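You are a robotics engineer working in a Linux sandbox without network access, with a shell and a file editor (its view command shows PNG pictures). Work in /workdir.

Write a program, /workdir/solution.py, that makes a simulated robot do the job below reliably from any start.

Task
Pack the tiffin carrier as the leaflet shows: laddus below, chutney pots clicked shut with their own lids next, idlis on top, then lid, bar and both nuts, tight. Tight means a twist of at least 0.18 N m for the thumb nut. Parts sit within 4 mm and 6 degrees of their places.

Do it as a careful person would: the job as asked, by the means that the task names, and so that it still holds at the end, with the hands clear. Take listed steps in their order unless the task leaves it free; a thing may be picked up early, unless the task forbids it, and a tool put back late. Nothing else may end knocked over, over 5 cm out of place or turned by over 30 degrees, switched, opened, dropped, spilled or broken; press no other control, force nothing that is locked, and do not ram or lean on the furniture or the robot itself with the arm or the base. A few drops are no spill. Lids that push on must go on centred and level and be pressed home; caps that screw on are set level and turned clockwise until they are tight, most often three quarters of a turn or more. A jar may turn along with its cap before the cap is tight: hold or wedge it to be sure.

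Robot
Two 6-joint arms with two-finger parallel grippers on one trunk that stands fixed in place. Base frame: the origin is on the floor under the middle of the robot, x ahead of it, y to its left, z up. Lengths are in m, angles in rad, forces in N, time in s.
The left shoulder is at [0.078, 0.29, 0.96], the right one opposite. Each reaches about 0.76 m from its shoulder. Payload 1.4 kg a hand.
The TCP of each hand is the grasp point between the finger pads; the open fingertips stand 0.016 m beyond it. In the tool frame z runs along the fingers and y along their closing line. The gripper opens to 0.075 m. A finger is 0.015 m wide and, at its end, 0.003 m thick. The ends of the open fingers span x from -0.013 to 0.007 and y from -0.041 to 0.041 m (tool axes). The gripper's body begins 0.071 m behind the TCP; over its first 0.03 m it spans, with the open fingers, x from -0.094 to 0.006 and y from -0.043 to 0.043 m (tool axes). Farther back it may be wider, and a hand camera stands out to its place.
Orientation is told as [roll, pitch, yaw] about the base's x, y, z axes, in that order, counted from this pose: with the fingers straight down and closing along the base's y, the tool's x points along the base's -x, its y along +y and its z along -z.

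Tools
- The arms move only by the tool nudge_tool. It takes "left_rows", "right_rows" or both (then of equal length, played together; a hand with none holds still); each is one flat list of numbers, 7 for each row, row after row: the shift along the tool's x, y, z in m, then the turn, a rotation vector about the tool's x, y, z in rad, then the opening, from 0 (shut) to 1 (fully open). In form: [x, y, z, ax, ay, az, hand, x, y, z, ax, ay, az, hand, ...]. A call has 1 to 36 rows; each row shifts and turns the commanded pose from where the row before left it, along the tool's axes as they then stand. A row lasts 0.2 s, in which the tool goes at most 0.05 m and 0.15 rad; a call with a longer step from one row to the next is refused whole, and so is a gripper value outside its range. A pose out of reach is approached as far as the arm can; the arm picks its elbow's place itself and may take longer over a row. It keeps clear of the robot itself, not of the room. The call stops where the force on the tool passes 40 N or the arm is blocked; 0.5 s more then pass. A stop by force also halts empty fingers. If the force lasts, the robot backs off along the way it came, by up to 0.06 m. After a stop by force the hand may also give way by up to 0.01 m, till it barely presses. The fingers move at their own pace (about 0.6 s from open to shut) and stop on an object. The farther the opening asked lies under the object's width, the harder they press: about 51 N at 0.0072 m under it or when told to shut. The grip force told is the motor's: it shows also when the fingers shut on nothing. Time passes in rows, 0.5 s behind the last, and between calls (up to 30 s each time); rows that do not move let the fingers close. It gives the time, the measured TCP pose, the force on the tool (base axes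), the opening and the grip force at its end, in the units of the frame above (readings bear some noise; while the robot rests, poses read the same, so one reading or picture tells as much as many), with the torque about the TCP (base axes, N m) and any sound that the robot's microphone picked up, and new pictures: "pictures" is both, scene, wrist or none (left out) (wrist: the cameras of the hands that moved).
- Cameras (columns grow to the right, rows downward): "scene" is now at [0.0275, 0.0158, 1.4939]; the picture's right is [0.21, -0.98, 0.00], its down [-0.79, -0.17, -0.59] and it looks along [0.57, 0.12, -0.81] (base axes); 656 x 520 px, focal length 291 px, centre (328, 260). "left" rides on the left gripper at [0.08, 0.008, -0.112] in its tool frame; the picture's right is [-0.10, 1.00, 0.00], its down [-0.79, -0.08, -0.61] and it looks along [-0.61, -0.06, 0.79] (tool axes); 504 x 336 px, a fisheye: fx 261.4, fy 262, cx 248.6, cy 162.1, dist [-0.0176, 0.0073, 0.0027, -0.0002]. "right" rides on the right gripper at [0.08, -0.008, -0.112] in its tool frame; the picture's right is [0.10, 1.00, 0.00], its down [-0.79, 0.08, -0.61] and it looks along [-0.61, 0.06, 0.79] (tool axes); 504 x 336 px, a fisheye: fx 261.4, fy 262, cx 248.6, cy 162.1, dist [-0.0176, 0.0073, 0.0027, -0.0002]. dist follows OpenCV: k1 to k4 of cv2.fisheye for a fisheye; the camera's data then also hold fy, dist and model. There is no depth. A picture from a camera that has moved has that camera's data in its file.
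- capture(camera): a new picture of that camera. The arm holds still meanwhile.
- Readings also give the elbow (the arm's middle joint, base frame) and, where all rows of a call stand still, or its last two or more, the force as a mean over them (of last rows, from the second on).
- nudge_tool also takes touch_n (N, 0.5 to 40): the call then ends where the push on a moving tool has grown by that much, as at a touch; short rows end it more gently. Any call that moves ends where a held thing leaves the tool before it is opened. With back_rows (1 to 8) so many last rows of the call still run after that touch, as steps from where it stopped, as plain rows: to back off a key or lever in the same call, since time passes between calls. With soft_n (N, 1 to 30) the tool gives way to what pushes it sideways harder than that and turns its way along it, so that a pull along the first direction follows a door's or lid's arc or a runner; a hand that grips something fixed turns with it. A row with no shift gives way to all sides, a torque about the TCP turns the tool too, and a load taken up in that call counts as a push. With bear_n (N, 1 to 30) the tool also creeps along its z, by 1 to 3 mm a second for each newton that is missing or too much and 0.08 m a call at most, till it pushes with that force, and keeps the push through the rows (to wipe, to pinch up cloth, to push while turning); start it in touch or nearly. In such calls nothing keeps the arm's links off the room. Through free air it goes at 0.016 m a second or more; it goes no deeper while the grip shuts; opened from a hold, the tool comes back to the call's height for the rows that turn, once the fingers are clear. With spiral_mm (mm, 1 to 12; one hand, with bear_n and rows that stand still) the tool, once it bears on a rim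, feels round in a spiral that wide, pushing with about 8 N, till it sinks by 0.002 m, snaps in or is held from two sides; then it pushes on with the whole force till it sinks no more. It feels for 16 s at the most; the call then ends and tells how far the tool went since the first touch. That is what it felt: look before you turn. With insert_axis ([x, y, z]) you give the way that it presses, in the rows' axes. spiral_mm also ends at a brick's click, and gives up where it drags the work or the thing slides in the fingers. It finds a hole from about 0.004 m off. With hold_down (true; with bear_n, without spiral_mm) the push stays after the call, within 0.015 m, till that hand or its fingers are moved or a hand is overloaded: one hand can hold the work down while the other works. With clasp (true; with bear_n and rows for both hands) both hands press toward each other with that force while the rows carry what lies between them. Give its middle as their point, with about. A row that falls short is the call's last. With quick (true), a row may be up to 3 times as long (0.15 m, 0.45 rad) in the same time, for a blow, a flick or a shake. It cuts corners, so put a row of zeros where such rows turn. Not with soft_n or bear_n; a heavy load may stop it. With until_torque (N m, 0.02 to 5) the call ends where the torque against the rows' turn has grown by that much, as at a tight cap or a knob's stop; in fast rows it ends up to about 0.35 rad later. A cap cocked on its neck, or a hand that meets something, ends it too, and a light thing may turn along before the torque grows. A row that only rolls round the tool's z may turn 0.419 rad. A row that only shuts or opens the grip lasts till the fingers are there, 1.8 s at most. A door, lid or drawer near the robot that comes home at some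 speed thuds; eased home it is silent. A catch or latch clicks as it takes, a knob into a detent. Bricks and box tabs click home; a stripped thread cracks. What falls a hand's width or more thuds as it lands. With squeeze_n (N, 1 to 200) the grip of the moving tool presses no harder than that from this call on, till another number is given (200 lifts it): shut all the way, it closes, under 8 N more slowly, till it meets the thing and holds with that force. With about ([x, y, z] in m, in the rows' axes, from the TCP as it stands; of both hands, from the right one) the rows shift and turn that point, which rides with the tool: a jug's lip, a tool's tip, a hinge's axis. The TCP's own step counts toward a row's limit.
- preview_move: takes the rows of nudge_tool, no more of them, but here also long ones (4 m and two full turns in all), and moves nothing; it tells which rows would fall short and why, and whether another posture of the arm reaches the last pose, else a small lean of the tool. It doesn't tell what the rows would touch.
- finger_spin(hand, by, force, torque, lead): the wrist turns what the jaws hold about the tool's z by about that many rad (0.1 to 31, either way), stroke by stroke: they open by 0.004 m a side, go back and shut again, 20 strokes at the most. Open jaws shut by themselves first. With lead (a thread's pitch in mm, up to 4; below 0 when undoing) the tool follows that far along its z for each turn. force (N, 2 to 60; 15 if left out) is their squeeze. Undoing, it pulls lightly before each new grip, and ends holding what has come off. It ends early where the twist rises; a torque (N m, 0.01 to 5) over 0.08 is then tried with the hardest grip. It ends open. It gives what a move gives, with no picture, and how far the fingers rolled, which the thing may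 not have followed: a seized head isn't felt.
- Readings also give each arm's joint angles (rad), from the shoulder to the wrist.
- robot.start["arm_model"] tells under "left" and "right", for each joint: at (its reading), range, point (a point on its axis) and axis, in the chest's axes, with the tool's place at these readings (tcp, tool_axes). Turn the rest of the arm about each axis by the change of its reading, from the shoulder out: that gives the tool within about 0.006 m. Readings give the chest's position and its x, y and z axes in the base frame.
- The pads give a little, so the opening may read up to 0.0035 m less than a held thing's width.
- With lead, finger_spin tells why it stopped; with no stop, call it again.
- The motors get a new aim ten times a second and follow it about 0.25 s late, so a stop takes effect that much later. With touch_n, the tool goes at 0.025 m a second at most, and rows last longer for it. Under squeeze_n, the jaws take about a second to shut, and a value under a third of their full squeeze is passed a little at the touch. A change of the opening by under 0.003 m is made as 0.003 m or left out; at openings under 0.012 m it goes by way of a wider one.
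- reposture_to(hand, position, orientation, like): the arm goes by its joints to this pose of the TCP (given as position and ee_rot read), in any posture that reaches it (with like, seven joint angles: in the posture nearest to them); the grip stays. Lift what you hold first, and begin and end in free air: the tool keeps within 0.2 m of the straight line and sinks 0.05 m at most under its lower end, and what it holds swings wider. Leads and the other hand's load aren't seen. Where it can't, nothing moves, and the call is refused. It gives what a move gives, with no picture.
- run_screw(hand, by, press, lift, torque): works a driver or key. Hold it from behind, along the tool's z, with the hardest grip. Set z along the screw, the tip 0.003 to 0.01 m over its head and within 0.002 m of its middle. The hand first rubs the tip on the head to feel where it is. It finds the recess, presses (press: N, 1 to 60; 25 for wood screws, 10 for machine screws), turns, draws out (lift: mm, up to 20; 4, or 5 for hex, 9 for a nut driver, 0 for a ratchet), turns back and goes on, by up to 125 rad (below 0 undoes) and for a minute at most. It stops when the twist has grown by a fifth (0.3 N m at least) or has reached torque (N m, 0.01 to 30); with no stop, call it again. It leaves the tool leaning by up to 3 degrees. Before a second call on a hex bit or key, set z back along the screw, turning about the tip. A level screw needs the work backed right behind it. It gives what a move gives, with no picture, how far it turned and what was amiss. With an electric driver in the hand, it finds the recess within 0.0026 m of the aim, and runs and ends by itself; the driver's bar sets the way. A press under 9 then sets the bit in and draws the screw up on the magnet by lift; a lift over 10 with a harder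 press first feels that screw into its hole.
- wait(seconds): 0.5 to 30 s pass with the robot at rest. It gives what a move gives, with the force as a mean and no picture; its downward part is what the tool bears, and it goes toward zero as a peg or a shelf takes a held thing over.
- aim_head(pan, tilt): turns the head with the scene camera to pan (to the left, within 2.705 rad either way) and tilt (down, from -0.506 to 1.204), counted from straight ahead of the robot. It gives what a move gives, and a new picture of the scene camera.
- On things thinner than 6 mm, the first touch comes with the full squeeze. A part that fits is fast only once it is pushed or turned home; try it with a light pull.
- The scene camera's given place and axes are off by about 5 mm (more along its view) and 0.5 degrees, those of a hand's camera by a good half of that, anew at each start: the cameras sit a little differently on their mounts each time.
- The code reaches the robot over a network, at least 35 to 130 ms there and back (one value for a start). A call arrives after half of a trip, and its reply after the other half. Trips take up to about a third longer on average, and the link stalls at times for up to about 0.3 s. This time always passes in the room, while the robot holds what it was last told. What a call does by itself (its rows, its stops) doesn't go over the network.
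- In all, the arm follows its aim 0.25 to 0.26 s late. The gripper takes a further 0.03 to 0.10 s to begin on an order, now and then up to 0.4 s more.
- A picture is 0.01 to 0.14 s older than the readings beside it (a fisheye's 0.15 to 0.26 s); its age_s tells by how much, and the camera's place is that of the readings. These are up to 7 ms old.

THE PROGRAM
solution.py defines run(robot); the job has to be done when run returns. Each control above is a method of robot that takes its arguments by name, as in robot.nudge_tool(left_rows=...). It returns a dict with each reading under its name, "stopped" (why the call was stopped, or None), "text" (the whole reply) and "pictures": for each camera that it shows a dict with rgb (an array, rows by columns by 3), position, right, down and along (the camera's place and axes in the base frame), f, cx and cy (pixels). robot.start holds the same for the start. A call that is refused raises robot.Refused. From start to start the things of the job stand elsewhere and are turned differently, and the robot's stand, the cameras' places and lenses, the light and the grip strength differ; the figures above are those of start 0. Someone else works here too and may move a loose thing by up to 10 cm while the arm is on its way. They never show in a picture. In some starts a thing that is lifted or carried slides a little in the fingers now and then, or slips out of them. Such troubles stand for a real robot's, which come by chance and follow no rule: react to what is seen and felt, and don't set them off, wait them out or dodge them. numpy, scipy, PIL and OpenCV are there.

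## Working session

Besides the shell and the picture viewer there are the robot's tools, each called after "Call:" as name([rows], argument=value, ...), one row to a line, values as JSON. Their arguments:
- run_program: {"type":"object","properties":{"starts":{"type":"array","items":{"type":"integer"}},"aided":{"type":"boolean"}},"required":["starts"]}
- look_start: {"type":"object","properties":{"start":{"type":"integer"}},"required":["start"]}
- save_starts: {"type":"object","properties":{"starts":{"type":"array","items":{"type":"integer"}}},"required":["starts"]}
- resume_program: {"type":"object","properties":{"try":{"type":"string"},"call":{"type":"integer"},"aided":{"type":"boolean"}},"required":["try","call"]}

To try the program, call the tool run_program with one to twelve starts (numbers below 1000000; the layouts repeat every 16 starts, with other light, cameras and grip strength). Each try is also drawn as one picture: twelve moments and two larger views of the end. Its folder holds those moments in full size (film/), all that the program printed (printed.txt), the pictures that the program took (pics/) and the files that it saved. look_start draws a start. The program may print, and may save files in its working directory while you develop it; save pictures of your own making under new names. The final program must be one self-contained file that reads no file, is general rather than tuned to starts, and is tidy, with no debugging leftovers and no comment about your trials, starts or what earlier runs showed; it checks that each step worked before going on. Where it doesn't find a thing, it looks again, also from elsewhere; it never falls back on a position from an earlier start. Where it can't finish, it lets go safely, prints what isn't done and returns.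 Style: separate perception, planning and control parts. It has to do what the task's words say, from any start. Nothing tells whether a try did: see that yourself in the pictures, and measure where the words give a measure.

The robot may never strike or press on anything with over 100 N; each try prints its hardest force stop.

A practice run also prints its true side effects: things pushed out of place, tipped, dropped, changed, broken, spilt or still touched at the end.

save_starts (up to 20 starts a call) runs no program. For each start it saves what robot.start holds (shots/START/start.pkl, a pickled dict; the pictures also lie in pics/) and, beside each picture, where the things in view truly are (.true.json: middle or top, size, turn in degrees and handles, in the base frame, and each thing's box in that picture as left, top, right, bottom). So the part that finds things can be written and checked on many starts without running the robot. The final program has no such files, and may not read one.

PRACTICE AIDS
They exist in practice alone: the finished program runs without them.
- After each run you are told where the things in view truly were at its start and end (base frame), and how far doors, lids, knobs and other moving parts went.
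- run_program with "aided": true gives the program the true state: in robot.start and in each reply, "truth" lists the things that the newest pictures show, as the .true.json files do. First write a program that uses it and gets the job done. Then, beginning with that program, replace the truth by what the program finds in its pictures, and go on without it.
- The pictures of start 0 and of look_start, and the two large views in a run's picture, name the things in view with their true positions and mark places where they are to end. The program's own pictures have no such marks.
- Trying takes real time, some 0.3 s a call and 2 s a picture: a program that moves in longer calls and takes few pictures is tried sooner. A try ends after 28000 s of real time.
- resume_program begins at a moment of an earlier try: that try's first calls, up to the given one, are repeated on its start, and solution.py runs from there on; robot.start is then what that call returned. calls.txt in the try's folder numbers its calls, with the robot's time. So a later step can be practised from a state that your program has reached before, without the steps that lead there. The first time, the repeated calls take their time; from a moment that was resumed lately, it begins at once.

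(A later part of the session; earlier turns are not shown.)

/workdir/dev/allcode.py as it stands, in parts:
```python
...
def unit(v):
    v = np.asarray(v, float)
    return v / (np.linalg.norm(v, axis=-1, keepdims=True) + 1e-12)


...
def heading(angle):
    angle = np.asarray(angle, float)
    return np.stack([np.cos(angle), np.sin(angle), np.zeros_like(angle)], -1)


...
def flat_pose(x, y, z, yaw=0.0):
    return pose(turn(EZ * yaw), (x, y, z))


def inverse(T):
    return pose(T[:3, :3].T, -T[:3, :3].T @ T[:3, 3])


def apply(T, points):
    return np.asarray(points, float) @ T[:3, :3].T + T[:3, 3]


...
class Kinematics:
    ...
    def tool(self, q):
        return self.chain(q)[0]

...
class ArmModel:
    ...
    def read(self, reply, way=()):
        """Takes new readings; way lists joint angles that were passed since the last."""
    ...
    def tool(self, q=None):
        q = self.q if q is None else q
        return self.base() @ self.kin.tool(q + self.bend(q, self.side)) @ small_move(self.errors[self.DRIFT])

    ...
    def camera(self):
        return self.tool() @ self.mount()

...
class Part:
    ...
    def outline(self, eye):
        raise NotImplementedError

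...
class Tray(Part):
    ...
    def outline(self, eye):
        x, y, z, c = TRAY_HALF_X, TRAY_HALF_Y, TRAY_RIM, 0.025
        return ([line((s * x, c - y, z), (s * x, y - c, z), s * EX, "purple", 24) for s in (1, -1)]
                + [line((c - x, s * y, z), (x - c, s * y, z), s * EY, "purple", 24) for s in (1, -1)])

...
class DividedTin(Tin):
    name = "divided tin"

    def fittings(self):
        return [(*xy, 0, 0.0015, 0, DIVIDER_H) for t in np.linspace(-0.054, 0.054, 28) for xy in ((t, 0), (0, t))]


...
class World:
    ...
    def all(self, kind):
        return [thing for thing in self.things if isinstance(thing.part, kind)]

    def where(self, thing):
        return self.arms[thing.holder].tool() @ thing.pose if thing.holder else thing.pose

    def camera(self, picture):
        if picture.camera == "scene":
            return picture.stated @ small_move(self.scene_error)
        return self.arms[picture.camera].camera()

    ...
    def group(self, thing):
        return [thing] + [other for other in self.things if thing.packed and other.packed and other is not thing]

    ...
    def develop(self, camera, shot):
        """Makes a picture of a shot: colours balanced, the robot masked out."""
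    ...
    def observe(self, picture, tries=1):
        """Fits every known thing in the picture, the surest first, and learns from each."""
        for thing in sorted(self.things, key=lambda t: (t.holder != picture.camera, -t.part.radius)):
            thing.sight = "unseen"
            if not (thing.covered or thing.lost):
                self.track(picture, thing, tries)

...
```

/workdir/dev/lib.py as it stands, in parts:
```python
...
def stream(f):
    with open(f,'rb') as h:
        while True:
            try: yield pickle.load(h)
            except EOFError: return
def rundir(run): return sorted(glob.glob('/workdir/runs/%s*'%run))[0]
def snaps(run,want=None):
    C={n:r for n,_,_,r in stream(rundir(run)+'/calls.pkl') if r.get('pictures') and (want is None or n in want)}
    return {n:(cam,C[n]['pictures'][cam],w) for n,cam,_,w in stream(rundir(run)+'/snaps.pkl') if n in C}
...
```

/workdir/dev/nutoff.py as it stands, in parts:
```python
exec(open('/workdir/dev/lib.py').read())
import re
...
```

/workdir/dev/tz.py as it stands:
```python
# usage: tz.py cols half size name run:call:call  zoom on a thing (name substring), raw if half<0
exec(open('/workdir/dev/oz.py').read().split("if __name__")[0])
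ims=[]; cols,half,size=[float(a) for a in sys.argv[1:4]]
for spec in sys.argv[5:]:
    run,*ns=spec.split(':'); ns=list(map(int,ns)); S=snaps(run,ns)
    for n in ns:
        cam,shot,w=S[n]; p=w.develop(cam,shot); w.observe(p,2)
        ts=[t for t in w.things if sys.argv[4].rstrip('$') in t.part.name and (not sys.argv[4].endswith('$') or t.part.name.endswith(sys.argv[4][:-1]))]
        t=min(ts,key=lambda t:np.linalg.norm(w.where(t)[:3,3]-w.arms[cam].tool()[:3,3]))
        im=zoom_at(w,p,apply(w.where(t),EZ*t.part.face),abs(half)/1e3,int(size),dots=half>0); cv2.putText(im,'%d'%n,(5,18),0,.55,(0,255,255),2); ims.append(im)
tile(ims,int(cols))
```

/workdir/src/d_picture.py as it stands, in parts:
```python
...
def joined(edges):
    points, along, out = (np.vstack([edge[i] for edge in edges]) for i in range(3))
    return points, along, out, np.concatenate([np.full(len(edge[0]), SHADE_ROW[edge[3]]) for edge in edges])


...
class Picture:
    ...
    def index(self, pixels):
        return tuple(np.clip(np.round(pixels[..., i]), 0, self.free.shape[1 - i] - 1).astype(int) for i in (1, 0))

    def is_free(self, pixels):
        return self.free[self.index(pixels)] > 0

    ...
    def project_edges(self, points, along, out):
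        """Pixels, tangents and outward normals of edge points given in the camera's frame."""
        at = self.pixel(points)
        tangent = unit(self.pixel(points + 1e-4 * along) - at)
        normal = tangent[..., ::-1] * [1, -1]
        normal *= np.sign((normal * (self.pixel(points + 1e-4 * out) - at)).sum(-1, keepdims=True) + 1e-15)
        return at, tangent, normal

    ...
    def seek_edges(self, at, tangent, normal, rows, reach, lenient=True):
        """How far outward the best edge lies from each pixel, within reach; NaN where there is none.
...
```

View /workdir/dev/v.png

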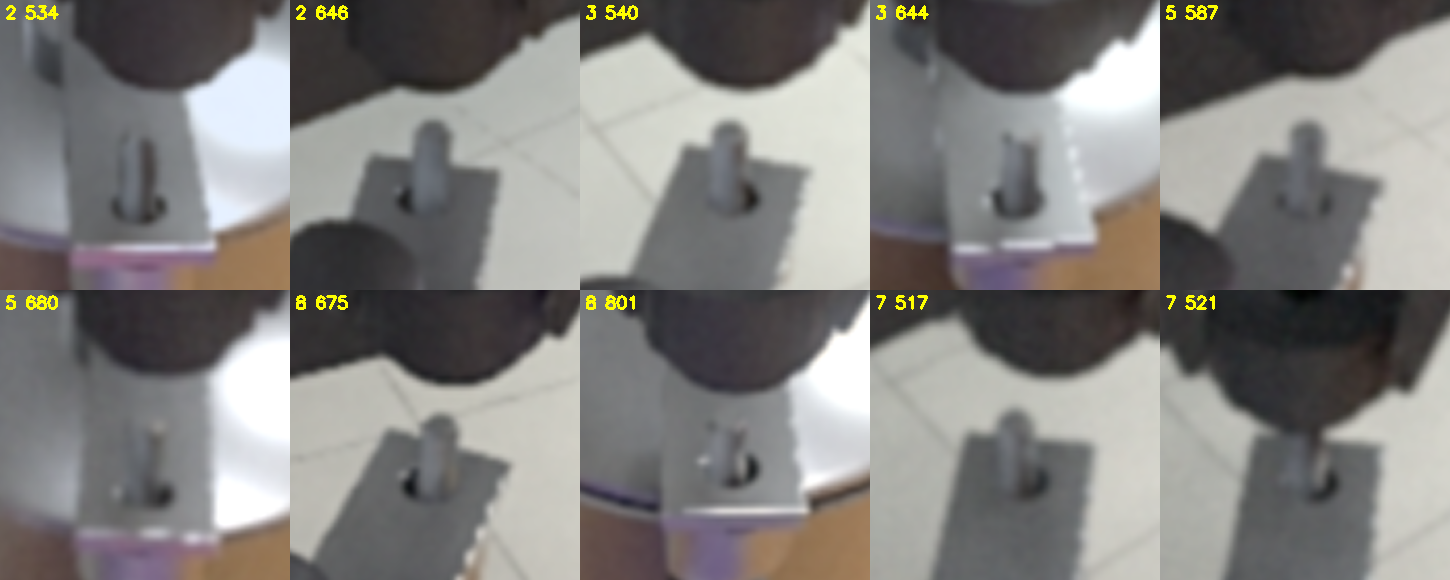

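```bash
cd /workdir && sed -n '/^\[634\]/,/^\[648\]/p;/^\[1083\]/,/^\[1102\]/p' runs/022_start7/log.txt | cut -c1-170 | sed 's/bend [0-9.]*//' | head -60; grep -n "STEP 23" -A14 runs/022_start7/log.txt | grep -v pulse | cut -c1-150
```

```text
[634]   move r 5 [323.  77. 950.] err [ 1.9  1.3 -0.2] 0.6deg dq [ -2.  -1.   4. -12.   1.   2.]  F [-3.3, -4.4, -3.7] w 24.8
[635] look r cam 0.7mm 0.06deg tra:100 bar!26 nut:59(0.5,0.9) lid:88
[636]      pulse [ 0.  -2.5  5.2  4.7 -8.4 15. ] got [-1.4 -5.9  0.2  0.  -5.4 14.6]
[637]      pulse [ 0.   3.1  5.7  3.8 -6.   5.8] got [-0.8  1.3 17.2 -1.5 -4.   7.5]
[638]      pulse [  0.   -2.4  -2.5   0.   -3.7 -15. ] got [  0.7  -9.9   7.   -0.6  -7.1 -18.4]
[639]      pulse [  0.    2.3   0.   -3.9   3.9 -12.9] got [ -0.4  -0.6   1.1  -9.4   0.8 -11.9]
[640]      pulse [ 0.   0.   2.9  0.   2.6 14.7] got [ 1.2  0.3  8.9 -0.8  6.6 17.1]
[641]      pulse [  0.   -1.1  -3.7   0.   -3.7 -10.4] got [ -1.9  -1.6 -17.1   0.3  -7.  -11.9]
[642]      pulse [ 0.   4.1  5.4  4.4  2.2 15. ] got [-0.3 14.  -9.4 11.2  3.7 12.5]
[643]      pulse [ 0.  -1.2  0.   3.5 -2.4  5.3] got [ -1.    0.9 -10.7  -2.1  -2.5   0.3]
[644]      pulse [ 0.   0.   6.6  7.5 -2.4 14.4] got [ 0.2 -1.6  6.8  2.7 -2.1 12.3]
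[645]      pulse [0.  0.  3.1 2.6 0.  0. ] got [-0.3  0.4 -8.9 -0.1 -1.7 -0.1]
[646]      pulse [0.  1.8 7.4 5.4 1.5 4.7] got [ 3.2 12.3 -2.2 -2.2  2.5  9.3]
[646]   settle False 11 pulses [-3.  -1.7 -0.4 -8.8 20.5 -1. ] -> [ -1.7  -3.2   1.9 -10.    2.6  32.1]
[647]   move r 7 [324.  82. 944.] err [1.7 3.  6.4] 1.3deg dq [ -0.  -4. -17.  -0.  -2.  -2.]  F [-1.0, -0.5, 0.9] w 24.8
[648] look r cam 0.4mm 0.04deg tra:100 lid:91
[1083]   move r 4 [417. -14. 949.] err [4.7 3.3 1.3] 1.7deg dq [  1.  -8.   9. -30.   2.   2.]  F [-9.2, -8.3, -5.4] w 24.4
[1084] look r cam 0.4mm 0.03deg tra:96 tra:100 nut:66(0.1,0.1) lid:95
[1085]      pulse [  0.   -3.4  10.   10.9  -3.5 -15.2] got [ -0.9   3.2   6.3   1.2  -4.2 -17.8]
[1086]      pulse [  0.   -6.9   5.7   8.   -1.1 -10.9] got [ -0.3 -14.6  19.2  -0.   -4.2  -9.8]
[1087]      pulse [ 0.   0.   0.   0.   3.8 10.5] got [-0.2  1.2 -4.2 -1.5  4.5  6.4]
[1088]      pulse [ 0.   0.   2.1  2.3 -1.5  0. ] got [ 0.2  0.1 14.2 -0.2 -1.3 -0.9]
[1089]      pulse [ 0.  -3.7 -4.3  0.   1.7 15.1] got [-0.2  0.4 -4.1 -0.   4.6 13.3]
[1090]      pulse [ 0.  -4.4  0.   0.  -2.9  9.5] got [-0.8 -9.6  4.8  1.  -3.7  9.2]
[1091]      pulse [ 0.   4.2 -3.4  0.   0.  11.8] got [ 0.3 -0.8  2.1 -0.6  0.4 14.3]
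[1092]      pulse [ 0.   3.7 -3.5  0.   0.   3.7] got [  0.6   6.6 -11.2   0.5   0.6   7.3]
[1093]      pulse [ 0.   0.   2.1  2.6 -1.  -9.7] got [ -1.    0.1   3.4   0.8  -1.9 -10.6]
[1093]   settle True 9 pulses [ -5.   -3.3  -0.9 -20.4  33.6   0.9] -> [ -0.1  -0.2   0.3 -14.2  16.1  14.9]
[1094]   move r 7 [413. -16. 937.] err [0.8 1.  1. ] 0.5deg dq [-1. -2.  0. -5. -4.  0.]  F [-9.7, -7.4, -6.3] w 24.4
[1095] look r cam 0.9mm 0.14deg tra:98 tra:100 bar:64 nut:59(0.1,0.1) lid:100
[1096]   move r 8 [413. -17. 946.] err [ 0.3 -0.5 -2.3] 0.4deg dq [-0.  8. -5.  4.  2. -1.]  F [8.7, 6.6, 3.1] w 24.4
[1097]   move r 7 [411. -18. 941.] err [-0.5  0.2 -1.5] 0.3deg dq [-0. -1.  8. -4. -4.  2.]  F [0.1, 0.6, -0.7] w 24.4
[1098] look r cam 1.1mm 0.13deg tra:98 bar:52 lid:100
[1099]      pulse [-3.7 -1.6 -1.5  0.   5.   0. ] got [-1.6  0.4 -1.9 -0.1 -1.2 -0.6]
[1100]      pulse [-2.4 -1.8  0.   0.   5.3 -2.2] got [ 0.2 -0.4  0.5 -0.7  0.6 -1.1]
[1100]   settle False 2 pulses [ 1.4 -1.2  1.  -1.7 -6.9  4.2] -> [ 1.1 -1.5  0.7 -3.5 -5.6  2.7]
[1101]   move r 7 [411. -15. 936.] err [0.8 1.9 6.2] 1.3deg dq [  0. -16.   4.  -9.  -6.   1.]  F [3.9, 2.3, 2.9] w 24.4
[1102] look r cam 0.4mm 0.03deg tra:100 lid:100
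1121:[1005] STEP 23 putting on a nut
1122-[1008]   move r 7 [309.  80. 964.] err [-0.3 -1.5  3.5] 0.1deg dq [-1. -5. -6. 10.  0.  0.] bend 0.59 F [3.4, 4.9, 3.4] w 36.8
1123-[1009]   move r 33 [ 592. -342.  798.] err [-2.1  0.6 -4.5] 0.7deg dq [ 1.  9. -2.  5. -2. -1.] bend 0.56 F [1.1, 0.2, 0.1] w 39.8
1124-[1010] look r cam 1.4mm 0.12deg tra:91 nut:70
1125-[1011]   move r 7 [ 598. -342.  770.] err [ 3.5 -0.   2.7] 0.8deg dq [-0. -2. -5. -7.  0.  1.] bend 0.60 F [0.8, 0.4, 0.3] w 39.8
1130-[1015] look r cam 0.7mm 0.03deg tra:85 nut:62
1131-[1017]   move r 7 [ 595. -342.  799.] err [0.2 0.9 0.7] 0.1deg dq [ 2.  1. -5.  4.  1.  2.] bend 0.53 F [-2.1, -0.4, -1.6] w 24.4
1132-[1018] look r cam 0.6mm 0.10deg tra:88 nut:79(0.3,0.5)
1133-[1020]   move r 41 [415. -15. 959.] err [ 5.5  3.8 -0.9] 1.5deg dq [  1.   2.  -0. -28.   3.  -2.] bend 0.55 F [2.6, 1.1, 0.4] w 24.4
1134-[1021] look r cam 0.5mm 0.20deg tra:98 tra:100 bar!31 nut:62(0.1,0.5) lid:97
```

```bash
cd /workdir && for s in 2 3 4 5 7 8; do echo "== $s"; grep -E "APPROVE|LOCATE|not |moved$|slipped" runs/022_start$s/log.txt | grep -v "nut does" | sed -E 's/ +/ /g; s/APPROVE //; s/\[ /[/; s/(\[[^ ]+ [^ ]+ [^ ]+) [^]]*\]/\1]/2' | awk '{printf "%s; ", $0} END {print ""}' | sed -E 's/divided tin/T/g; s/laddu/L/g; s/idli/I/g' | cut -c1-1300; done
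```

```text
== 2
[81] LOCATE frame; [111] T [0.1 0.4 0.5 2.7 5.3 3. ] 0.91; [137] L [1.2 0.2 0.4 0. 0. 0. ] 1.00; [160] L [1.3 1.2 1.4 0. 0. -0. ] 0.78; [184] L [0.4 0.6 0.7 0. -0. 0. ] 0.63; [204] L [1. 0.8 1. 0. -0. -0. ] 0.87; [239] pot tin [-0.9 0.2 -1.1 -8.7 -6.4 -15. ] 0.85; [261] green pot [-0.5 -0.1 0.3 2.6 7.5 0. ] 1.00; [283] red pot [0.2 -0.2 0.4 4.1 -1.2 0. ] 0.85; [369] T [-1.2 1. -0.2 -6.9 -1. 5. ] 0.75; [391] I [-1.5 0.1 -0.3 -0. 0. -0. ] 0.81; [412] I [0.5 0. -0.3 -0. 0. 0. ] 0.63; [439] I [-0.2 2.7 -0.2 0. -0. 0. ] 0.79; [459] I [0.3 -0.9 -0.3 -0. -0. 0. ] 0.88; [499] lid [-2.1 -0.2 0.1 3.3 2.7 -21.6] 0.80; [524] bar [-0.3 -0.3 1.5 -6.6 2.1 5.9] 0.74; [825] LOCATE lid; 
== 3
[78] LOCATE frame; [107] T [-0.9 -0.1 -0.1 -2.6 3.2 0.6] 0.94; [130] L [0.4 2.5 0.5 0. -0. -0. ] 1.00; [151] L [2. 1.4 1.4 0. -0. 0. ] 0.81; [169] L [1.6 2. 1. 0. 0. -0. ] 0.81; [191] L [2.2 1.5 0.8 0. 0. 0. ] 0.87; [220] pot tin [-0.2 -0.4 0.2 -6.7 -4.2 1.1] 0.97; [242] green pot [-0.2 -0.5 0.3 2.2 0. 0. ] 1.00; [260] red pot [1. -0.2 0.8 2. 0.6 0. ] 1.00; [292] the red pot lid is not to be seen; [292] LOCATE red pot lid; [361] T [-1. -0.1 -0.1 -3.8 5.3 -2.2] 0.92; [392] I [-3.4 0.2 -0.4 0. -0. 0. ] 0.82; [415] I [1.3 -0. -0.2 -0. 0. -0. ] 0.86; [435] I [0.1 1.1 -0.8 -0. -0. 0. ] 0.67; [454] I [3. 5.1 0.5 0. 0. -0. ] 0.60; [454] the I does not sit right; [479] I [-1.8 -0.2 -0.1 -3.5 -5.3 -0.3] 0.84; [506] lid [-0.4 -0.4 0.3 7.1 6.2 10.1] 0.81; [530] bar [0.6 -2.3 0.5 -13.2 1.5 -1. ] 0.72; 
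== 4
[92] LOCATE frame; [122] T [-0.6 -0.5 -0. -7.1 11.4 -5.1] 0.96; [143] L [0.7 3.4 0.7 0. -0. -0. ] 0.76; [163] L [-1.7 -1.5 3.6 0. 0. -0. ] 0.72; [163] the L does not sit right; [181] L [2.5 0.1 1.5 0. 0. 0. ] 0.69; [200] L [1.8 1.2 0.5 -0. 0. -0. ] 0.84; [220] L [0.3 -0. 3.7 -0. -0. -0. ] 0.78; [220] the L does not sit right; [238] L [1.1 -0.1 0.9 -0. -0. -0. ] 0.67; [264] pot tin [-0.5 0.1 -1.1 1.4 0.6 -11.4] 0.96; [267] the green pot has been moved; [291] green pot [-0.8 -0.1 0.5 0.3 -0.1 0. ] 0.96; [311] red pot [0.6 0.6 1.2 1. 2.1 0. ] 1.00; [398] T [-0.6 0.7 -0.4 2. 3.4 -2.7] 0.92; [419] LOCATE I; [441] the I is not to be seen; [441] LOCATE I; [464] the I is not to be seen; [464] LOCATE I; [488] the I is not to be seen; [488] LOCATE I; [510] the I is not to be seen; [510] LOCATE I; [549] the I does not go all the way down; [559] the I does not go all the way down; [568] LOCATE I; [589] the I does not go all the way down; [599] LOCATE I; 
== 5
[95] LOCATE frame; [125] T [-0.6 0.3 -0.4 -3.8 -2.8 -6.2] 0.99; [150] L [0.2 1.4 0.2 0. 0. 0. ] 0.92; [173] L [1.2 1.9 1.3 -0. 0. -0. ] 0.59; [195] L [2.1 -0.6 0.8 -0. 0. 0. ] 0.95; [219] L [4. 2.8 0.5 0. -0. -0. ] 1.00; [219] the L does not sit right; [243] L [1.4 3.3 0.4 0. 0. -0. ] 1.00; [272] pot tin [-0.6 -0.3 0.5 -7.9 -4.2 -4.6] 0.94; [295] green pot [-0.9 -0.4 0.5 0.2 -0.7 -0. ] 1.00; [319] red pot [0.9 -0.6 0.8 2.5 2.1 0. ] 0.96; [421] T [-0.4 -0.1 -0.3 -2.2 1.1 -9.6] 0.91; [444] I [-1.1 0.5 -0.3 -0. 0. 0. ] 0.74; [473] I [-1.9 1.5 -0.5 -0. -0. -0. ] 0.89; [490] I [0.1 1.5 -0.2 0. -0. -0. ] 0.84; [510] I [0.6 0.5 -0.3 -0. 0. 0. ] 0.84; [540] lid [-0.2 -0.8 0.4 11.3 10.5 -2.2] 0.87; [571] bar [0.5 -1.3 0.8 -14.5 6. 2.5] 0.70; 
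== 7
[82] LOCATE frame; [108] T [-0.9 0. -0.4 -3.3 1.5 -0. ] 0.91; [130] L [1.2 0. 0.3 -0. -0. 0. ] 1.00; [152] L [0.3 3.1 1.6 0. 0. 0. ] 0.53; [170] L [0.3 0.7 0.7 0. -0. 0. ] 0.84; [190] L [-0.7 0.7 0.3 -0. 0. 0. ] 1.00; [225] pot tin [-0.2 0.5 -0.4 -7.5 3.5 2.9] 1.00; [252] green pot [0.5 -0.1 0.6 2.4 1.9 0. ] 1.00; [269] red pot [0.5 0. 0.8 2.3 -0.4 0. ] 0.96; [354] T [-0.2 0.6 0. 1.3 -6.5 -8.5] 0.84; [380] I [-0.6 2.8 -0. 0. 0. -0. ] 0.82; [400] I [-0.3 -0.8 0.4 -0. -0. 0. ] 0.73; [422] I [-3.5 -1.7 -0.2 0. -0. 0. ] 0.81; [424] the I has been moved; [446] I [0.5 0.2 -0.3 0. -0. 0. ] 0.80; [479] lid [-0.3 -0.5 0.3 8.7 11.8 -4. ] 0.95; [506] bar [0.7 -1.4 0.9 -9.2 -0.5 -0.3] 0.82; [735] LOCATE nut; 
== 8
[91] LOCATE frame; [124] T [-1. 0.2 -0.6 -1.1 10.7 -1.5] 0.95; [148] L [0.2 2.8 0.4 -0. 0. 0. ] 0.96; [167] L [1.2 0.8 1.2 0. 0. -0. ] 0.72; [173] the L is not to be seen; [174] LOCATE L; [180] the L is not to be seen; [181] LOCATE L; [187] the L is not to be seen; [188] LOCATE L; [195] the L is not to be seen; [196] LOCATE L; [218] L [0.2 0.6 0.6 0. 0. -0. ] 1.00; [239] L [-0.7 0.2 0.8 -0. -0. -0. ] 0.88; [266] pot tin [-0.5 0.7 0. -5.9 7.5 9.2] 0.87; [289] green pot [-0.1 -0.7 0.6 1.8 -0.2 -0. ] 1.00; [308] red pot [0.5 -0.1 0.7 0.1 -0.4 -0. ] 0.92; [401] T [-1.2 0.2 -0.5 -0.9 1.5 0.1] 0.82; [426] I [-0.2 -3.5 -0.4 0. -0. -0. ] 0.89; [450] I [-1.8 0.5 -0.3 0. -0. -0. ] 0.90; [471] I [0.9 0.8 -0.6 -0. 0. -0. ] 0.67; [492] I [1.9 5.5 0.3 0. 0. 0. ] 0.60; [492] the I does not sit right; [494] the I is not to be seen; [494] LOCATE I; [523] I [2.6 4. -0.6 -2.2 1.3 -5.4] 0.70; [523] the I does not sit right; [531] the I slipped out of the right hand; [532] LOCATE I; [556] I [1.4 5.4 0.5 -0. 0. 0. ] 0.60; [556] the I does not sit right; [586] I [0.3 -3.1 -0.4 -0. 0. 0. ] 0.76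; [626] lid [-1.8 0.7 -0.4 0.2 -1. -4.8] 0.88; [663] bar [0.1 -0.9 1.3 -6.4 8.4 5.4] 0.87; 
```

```bash
cd /workdir && sed -n '/STEP 8/,/^\[200\]/p' runs/022_start8/log.txt | grep -E "look|seen|LOCATE" | cut -c1-150 | head -22; python3 dev/tz.py 4 45 350 laddu 022_start8:170:173:175:177 >/dev/null 2>&1 || echo fail
```

```text
[169] look r cam 0.4mm 0.24deg tra:100 tra:100 fra:83 idl:100 idl:97 idl:100 redC:100 greC:100 gre:65 bar:98 nut:100 lad:95 lad:66 lad:84 div:68
[173] look r cam 0.6mm 0.09deg tra:94 fra:100 idl:87 redC:100 greC:100 bar:89 lad:100 lad:80 lad!28 div:64
[173] the laddu is not to be seen
[174]   LOCATE laddu
[176] look r cam 0.5mm 0.10deg tra:95 lad:100 idl:100 idl:100 redC:100 greC:70 gre:88 lad:100
[178] look r cam 0.3mm 0.19deg tra:100 tra:100 fra:81 idl:100 idl:97 idl:94 redC:100 greC:98 gre:62 bar:95 nut:100 lad:90 lad:72 lad:94 div:73
[180] look r cam 0.4mm 0.04deg tra:94 fra:100 idl:93 redC:100 greC:100 bar:91 lad:100 lad:88 lad!34 div:68
[180] the laddu is not to be seen
[181]   LOCATE laddu
[183] look r cam 0.4mm 0.14deg tra:100 fra:94 idl:100 idl:100 idl:100 redC:100 greC:100 red:87 gre:93 bar:95 nut:100 lad:67 lad:100 div:78
[185] look r cam 0.4mm 0.11deg tra:97 tra:95 fra:76 idl:100 idl:93 idl:92 redC:98 greC:98 gre:63 bar:97 lad:90 lad:72 lad:84 div:78
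[187] look r cam 0.2mm 0.06deg tra:94 fra:100 idl:100 redC:100 greC:100 bar:92 lad:100 lad:84 lad!34 div:67
[187] the laddu is not to be seen
[188]   LOCATE laddu
[190] look r cam 0.6mm 0.12deg tra:100 fra:97 idl:100 idl:97 redC:98 gre:93 bar:98 lad:100 lad:100 div:66
[192] look r cam 0.2mm 0.11deg tra:100 tra:95 fra:79 idl:97 idl:97 idl:77 redC:100 greC:100 gre:72 bar:98 lad:100 lad:75 lad:91 div:72
[195] look r cam 0.5mm 0.07deg tra:94 fra:100 idl:92 idl:90 redC:100 greC:100 bar:92 lad:100 lad:80 lad!31 div:66
[195] the laddu is not to be seen
[196]   LOCATE laddu
[198] look r cam 0.3mm 0.05deg tra:100 lad:100 idl:97 idl:100 idl:100 idl:90 redC:82 red:85 gre:100 lad:80 lad:100 div:96
[200] look r cam 0.6mm 0.12deg tra:97 tra:95 fra:81 idl:96 idl:97 idl:83 redC:100 greC:97 gre:72 bar:95 lad:95 lad:78 lad:84 div:73
fail
```

```bash
cd /workdir && python3 dev/tz.py 4 50 350 laddu 022_start8:169:173 && cp dev/v.png dev/a.png && python3 dev/tz.py 4 50 350 idli 022_start8:488:492 && cp dev/v.png dev/b.png && python3 dev/tz.py 4 50 350 idli 022_start3:454 022_start7:422 022_start8:426:556 && python3 -c "
import cv2, numpy as np
a,b,c=[cv2.imread('/workdir/dev/%s.png'%k) for k in 'abv']
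cv2.imwrite('/workdir/dev/v.png',np.vstack([np.hstack([a[:,:700],b[:,:700]]),c]))"
```

```text
Traceback (most recent call last):
  File "/workdir/dev/tz.py", line 7, in <module>
    cam,shot,w=S[n]; p=w.develop(cam,shot); w.observe(p,2)
               ~^^^
KeyError: 488
```

View /workdir/dev/v.png

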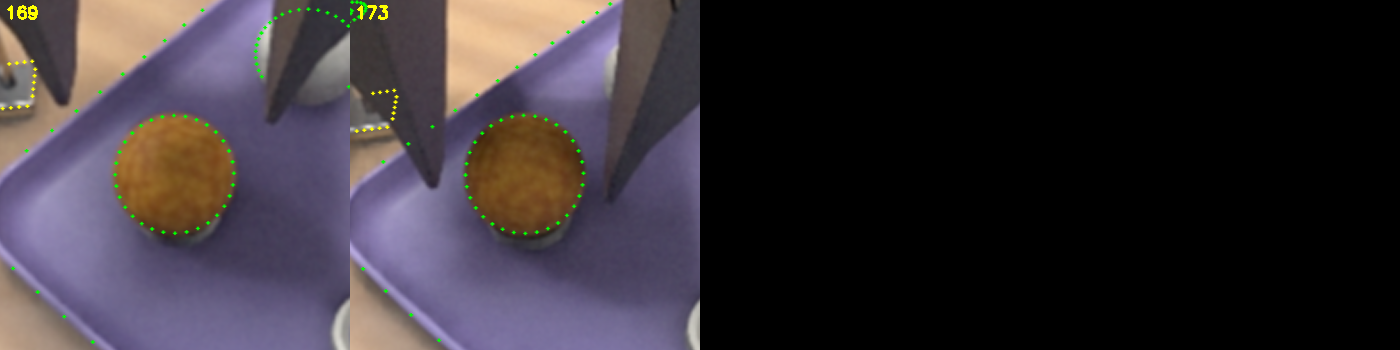

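```bash
cd /workdir && sed -n 1,135p src/d_picture.py; python3 - <<'EOF'
exec(open('/workdir/dev/lib.py').read())
S=snaps('022_start8',[173]); cam,shot,w=S[173]; p=w.develop(cam,shot)
t=min(w.all(Laddu),key=lambda t:np.linalg.norm(w.where(t)[:3,3]-w.arms[cam].tool()[:3,3]))
w.observe(p,1); print(t.sight,t.share,[ (x.sight,round(x.share,2),x.packed) for x in w.all(Laddu)], w.all(Laddu).index(t))
T=inverse(w.camera(p))@w.where(t); X,D,O,rows=joined(t.part.outline(inverse(T)[:3,3]))
at,ta,n=p.project_edges(apply(T,X),D@T[:3,:3].T,O@T[:3,:3].T); print(p.seek_edges(at,ta,n,rows,3.5).round(1)); print(p.is_free(at)*1)
EOF
```

```text
# =====================================================================================
# Perception 1: single pictures. Finds the edges of a part and fits its pose to them.
# =====================================================================================

SHADES = {"orange": (0.7, 0.0, -0.7), "pale": (0.0, 0.7, -0.7), "green": (-0.5, 0.8, -0.3),
          "red": (0.8, -0.4, -0.4), "purple": (-0.5, -0.3, 0.8), "dark": (-0.4, -0.3, -0.7)}
SHADE_ROW = {name: i for i, name in enumerate([*SHADES, "steel", "shiny"])}
GLARE_ROW = len(SHADE_ROW)
TRAY_RGB = np.array([105.0, 92.0, 141.0])
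HUES = {"purple": (0.13, 0.40), "wood": (0.33, -0.25), "orange": (0.56, -0.85), "red": (0.95, 0.0),
        "green": (-0.45, -0.5), "grey": (0.0, 0.0)}     # log of red and of blue over green
LEAST_CONTRAST = np.array([5.0, 2.5, 3.0, 4.0, 6.0, 7.0, 2.5, 2.5])   # of an edge, for each shade
PIXEL_NOISE = 0.5


def joined(edges):
    points, along, out = (np.vstack([edge[i] for edge in edges]) for i in range(3))
    return points, along, out, np.concatenate([np.full(len(edge[0]), SHADE_ROW[edge[3]]) for edge in edges])


def hidden(points, eye, cans, margin):
    """Which points cannot be seen from the eye because a can, grown by the margin, is in the way."""
    if len(cans) == 0:
        return np.zeros(len(points), bool)
    d = (eye - points)[:, None]
    o = points[:, None, :2] - cans[:, :2]
    a, b, c = (d[..., :2] ** 2).sum(-1) + 1e-12, (o * d[..., :2]).sum(-1), (o ** 2).sum(-1)

    def crossing(radius):
        root = np.sqrt(np.maximum(b * b - a * (c - np.maximum(radius, 0) ** 2), 0))
        return (-b - root) / a, (-b + root) / a

    rise = np.maximum(d[..., 2], 1e-6)
    first, last = crossing(cans[:, 3] + margin)
    first = np.maximum(np.maximum(first, (cans[:, 4] - margin - points[:, 2:]) / rise), 0)
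    last = np.minimum(np.minimum(last, (cans[:, 5] + margin - points[:, 2:]) / rise), 1)
    bore_first, bore_last = crossing(np.where(cans[:, 2] > 0, cans[:, 2] - margin, 0))
    return ((first < last) & ~((first >= bore_first) & (last <= bore_last))).any(1)


def colour_gains(shot):
    """Gains that give the trays their usual colour, and the number of pixels they rest on."""
    rgb = cv2.GaussianBlur(np.asarray(shot["rgb"], np.float32)[..., :3], (0, 0), 1.5)
    r, g, b = np.moveaxis(np.log(rgb + 6), 2, 0)
    purple = (r + b - 2 * g > 0.3) & (b > r) & (g > 3.5)
    if purple.sum() < 500:
        return np.ones(3), 0
    return TRAY_RGB / np.median(rgb[purple], 0), int(purple.sum())


class Picture:
    def __init__(self, camera, shot, gains):
        self.camera = camera
        self.stated = camera_pose(shot)
        self.focal = np.array([shot["f"], shot.get("fy", shot["f"])], float)
        self.centre = np.array([shot["cx"], shot["cy"]], float)
        self.fisheye = shot.get("dist")
        self.rgb = cv2.GaussianBlur(np.asarray(shot["rgb"], np.float32)[..., :3], (0, 0), 0.7) * np.float32(gains)
        chroma = np.linalg.norm(self.rgb - self.rgb.mean(2, keepdims=True), axis=2)
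        level = (self.rgb / np.float32(gains)).mean(2)
        glare = 0.45 * np.log(level + 20) + 0.4 * np.clip((level - 230) / 20, 0, 1)     # px by which bright things swell
        self.shades = np.vstack([self.rgb @ np.float32(v) for v in SHADES.values()] + [-chroma, -chroma, glare])
        self.free = np.zeros(self.rgb.shape[:2], np.uint8)
        self.free[3:-3, 3:-3] = 1
        if self.fisheye is not None:
            v, u = np.indices(self.free.shape)
            self.free[np.hypot(u - self.centre[0], v - self.centre[1]) > self.focal[0]] = 0

    def lens(self, angle):
        square, k = np.minimum(angle ** 2, 2.5), self.fisheye
        return 1 + square * (k[0] + square * (k[1] + square * (k[2] + square * k[3])))

    def pixel(self, points):
        """Pixels of points that are given in the camera's frame."""
        if self.fisheye is None:
            return points[..., :2] / np.maximum(points[..., 2:], 1e-3) * self.focal + self.centre
        r = np.hypot(points[..., 0], points[..., 1]) + 1e-12
        angle = np.arctan2(r, points[..., 2])
        return points[..., :2] * (angle * self.lens(angle) / r)[..., None] * self.focal + self.centre

    def ray(self, pixels):
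        m = (np.asarray(pixels, float) - self.centre) / self.focal
        if self.fisheye is None:
            return unit(np.concatenate([m, np.ones_like(m[..., :1])], -1))
        angle = r = np.linalg.norm(m, axis=-1) + 1e-12
        for _ in range(4):
            angle = r / self.lens(angle)
        return np.concatenate([m * (np.sin(angle) / r)[..., None], np.cos(angle)[..., None]], -1)

    def cover(self, spheres, margin):
        """Marks what lies behind these spheres (camera's frame) as out of sight."""
        distance = np.linalg.norm(spheres[:, :3], axis=1)
        near = (spheres[:, 2] > 0.25 * distance) & (distance > 1.3 * spheres[:, 3])
        sizes = self.focal[0] * spheres[:, 3] / (distance if self.fisheye is not None else np.abs(spheres[:, 2]) + 1e-6)
        for at, size in zip(self.pixel(spheres[near, :3]), sizes[near]):
            cv2.circle(self.free, (int(round(at[0])), int(round(at[1]))), int(1.05 * size + margin), 0, -1)

    def index(self, pixels):
        return tuple(np.clip(np.round(pixels[..., i]), 0, self.free.shape[1 - i] - 1).astype(int) for i in (1, 0))

    def is_free(self, pixels):
        return self.free[self.index(pixels)] > 0

    def has_colour(self, pixels, colour):
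        rgb = self.rgb[self.index(pixels)]
        level, logs = rgb.mean(-1), np.log(rgb + 6)
        hue = logs[..., [0, 2]] - logs[..., 1:2]
        nearest = np.array(list(HUES))[np.linalg.norm(hue[..., None, :] - list(HUES.values()), axis=-1).argmin(-1)]
        if colour == "white":
            return (nearest == "grey") & (level > 115)
        if colour == "black":
            return ((nearest == "grey") | (nearest == "purple")) & (level < 60)
        return nearest == colour

    def line_strength(self, points, across):
        """How clearly a thin line runs through these points (camera's frame)."""
        at = [self.pixel(points + k * across) for k in (-0.003, -0.0007, 0.0007, 0.003)]
        levels = np.log(np.array([self.rgb[self.index(a)].mean(-1) + 10 for a in at]))
        return np.abs(np.diff(levels, axis=0)).sum(0) - np.abs(levels[0] - levels[3]), self.is_free(at[1])

    def shade_at(self, pixels, rows):
        rows_each = self.free.shape[0]
        v = np.clip(pixels[..., 1], 0, rows_each - 1) + rows * rows_each
        return cv2.remap(self.shades, np.float32(pixels[..., 0]), np.float32(v), cv2.INTER_LINEAR,
                         borderMode=cv2.BORDER_REPLICATE)

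    def project_edges(self, points, along, out):
        """Pixels, tangents and outward normals of edge points given in the camera's frame."""
        at = self.pixel(points)
        tangent = unit(self.pixel(points + 1e-4 * along) - at)
        normal = tangent[..., ::-1] * [1, -1]
        normal *= np.sign((normal * (self.pixel(points + 1e-4 * out) - at)).sum(-1, keepdims=True) + 1e-15)
        return at, tangent, normal

    def falls(self, scan, tangent, rows):
missed 0.28125 [('unseen', 0.97, False), ('seen', 1.0, True), ('seen', 0.8, True), ('missed', 0.28, False)] 3
[0.4 0.9 0.7 1.  0.9 0.9 0.7 0.9 0.8 0.9 0.9 0.9 1.  1.2 0.7 1.  0.9 1.1 1.1 0.9 1.1 1.  0.9 0.8 0.9 0.8 0.7 0.8 0.8 0.9 1.1 1. ]
[1 1 1 1 1 1 1 1 1 1 1 1 1 1 1 1 1 1 1 1 1 1 1 1 1 1 1 1 1 1 1 1]
```

```bash
cd /workdir && python3 dev/tz.py 4 50 350 idli 022_start3:454 022_start7:422 022_start8:426:492:494:523:556:586
```

```text
(no output)
```

View /workdir/dev/v.png

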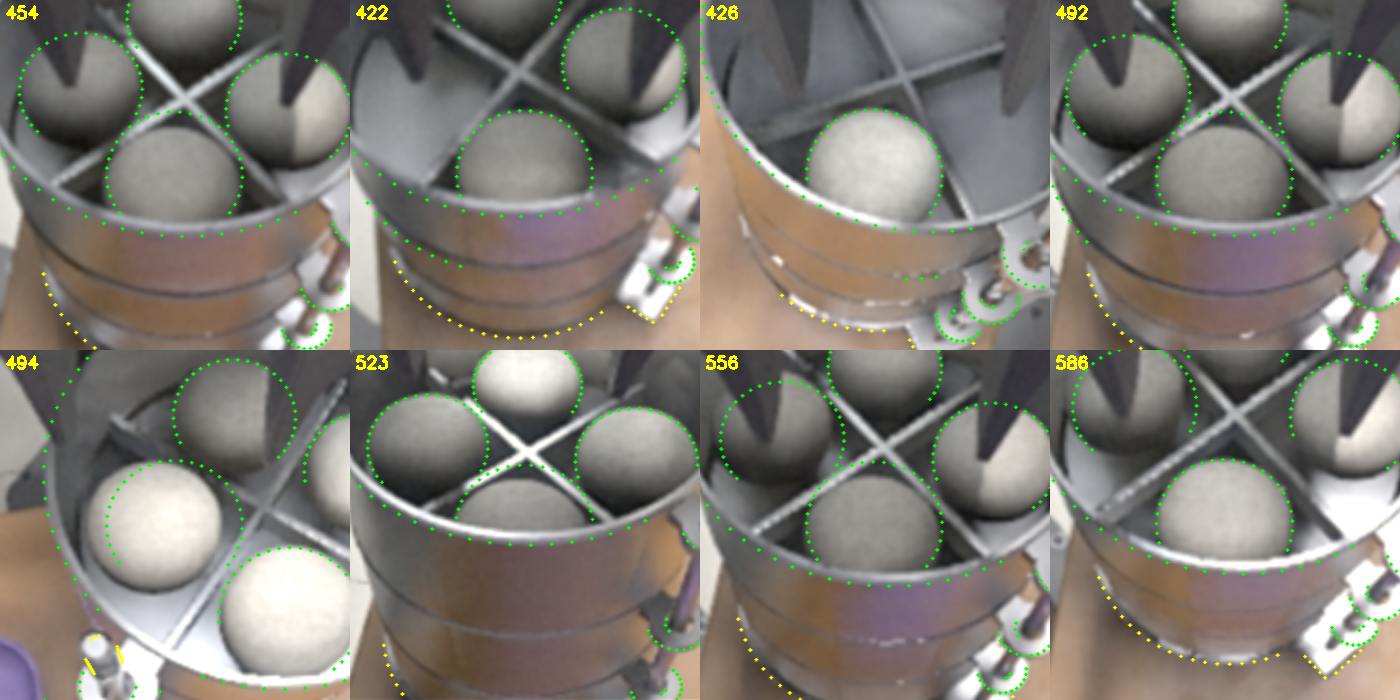

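```bash
cd /workdir && cat > dev/food2.py <<'EOF'
exec(open('/workdir/dev/lib.py').read())
import re
# true offset of food from its place (hand axes: forward, left; and radial) before and after release
rows = {'laddu': [], 'idli': []}
for run in sys.argv[1:]:
    ev = {int(m.group(1)): (m.group(2), float(m.group(3).split()[2])) for m in re.finditer(r'\[(\d+)\]\s+LEAVE (laddu|idli) \[(.*?)\]', open(rundir(run) + '/log.txt').read())}
    cur = None
    for n, name, kw, r in stream(rundir(run) + '/calls.pkl'):
        T = r.get('truth') or []
        if n in ev: cur = [n, *ev[n], r['right_ee_rot'], np.array(r['right_position']), None]
        if cur and n in (cur[0], cur[0] + 4):
            c = [np.array(x['centre']) for x in T if x['name'] == cur[1]]; tins = [x for x in T if x['name'] == 'divided tin' and np.hypot(*(np.array(x['centre']) - cur[4])[:2]) < .06]
            if not c or not tins: continue
            c = min(c, key=lambda p: np.linalg.norm(p - cur[4])); t = min(tins, key=lambda x: abs(x['centre'][2] - c[2])); F = flat_pose(*t['centre'][:2], 0, np.radians(t['yaw']))
            if np.linalg.norm(c - cur[4]) > .03: continue
            p = apply(inverse(F), c); d = F[:3, :3] @ np.r_[p[:2] - .023 * np.sign(p[:2]), 0] * 1e3; y = cur[3][2]
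            v = [d @ heading(y), d @ heading(y + np.pi / 2), d @ (F[:3, :3] @ unit(np.r_[np.sign(p[:2]), 0])), (c[2] - t['foot_top_z'][0]) * 1e3]
            if n == cur[0]: cur[5] = v
            elif cur[5] is not None: rows[cur[1]].append([cur[2], cur[3][1], *cur[5], *v])
for k, v in rows.items():
    v = np.array(v); print(k, len(v), 'drop tilt | before: fwd left rad z | after'); print(' mean', v.mean(0).round(1)); print(' std ', v.std(0).round(1)); print(' moved std', (v[:, 6:9] - v[:, 2:5]).std(0).round(1), 'dist after', np.sort(np.hypot(v[:, 6], v[:, 7])).round(1))
EOF
python3 dev/food2.py 022_start{2,3,4,5,7,8}
```

```text
laddu 26 drop tilt | before: fwd left rad z | after
 mean [ 2.2 -0.3  1.2  0.4  0.4 23.6  1.3  1.1  0.2 23. ]
 std  [0.7 0.2 1.6 1.  1.9 0.7 1.4 1.5 1.9 0. ]
 moved std [0.4 1.5 1.1] dist after [0.5 0.5 0.6 0.6 0.6 1.  1.  1.4 2.  2.3 2.3 2.3 2.5 2.5 2.5 2.7 2.8 3.1 3.2 3.6 3.6 3.7 3.9 3.9 4.1 4.1]
idli 23 drop tilt | before: fwd left rad z | after
 mean [ 4.2 -0.  -1.   0.7  0.4 22.3 -0.9  0.7  0.3 17.8]
 std  [2.2 0.1 2.2 3.3 3.9 2.3 2.8 3.7 4.5 2.7]
 moved std [0.9 1.  1. ] dist after [ 0.5  0.6  0.6  0.6  0.6  0.9  1.2  1.3  1.4  1.4  1.6  1.9  1.9  2.3  2.7  2.8  3.5  3.6  3.9  4.3  4.4  4.5 19.9]
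```

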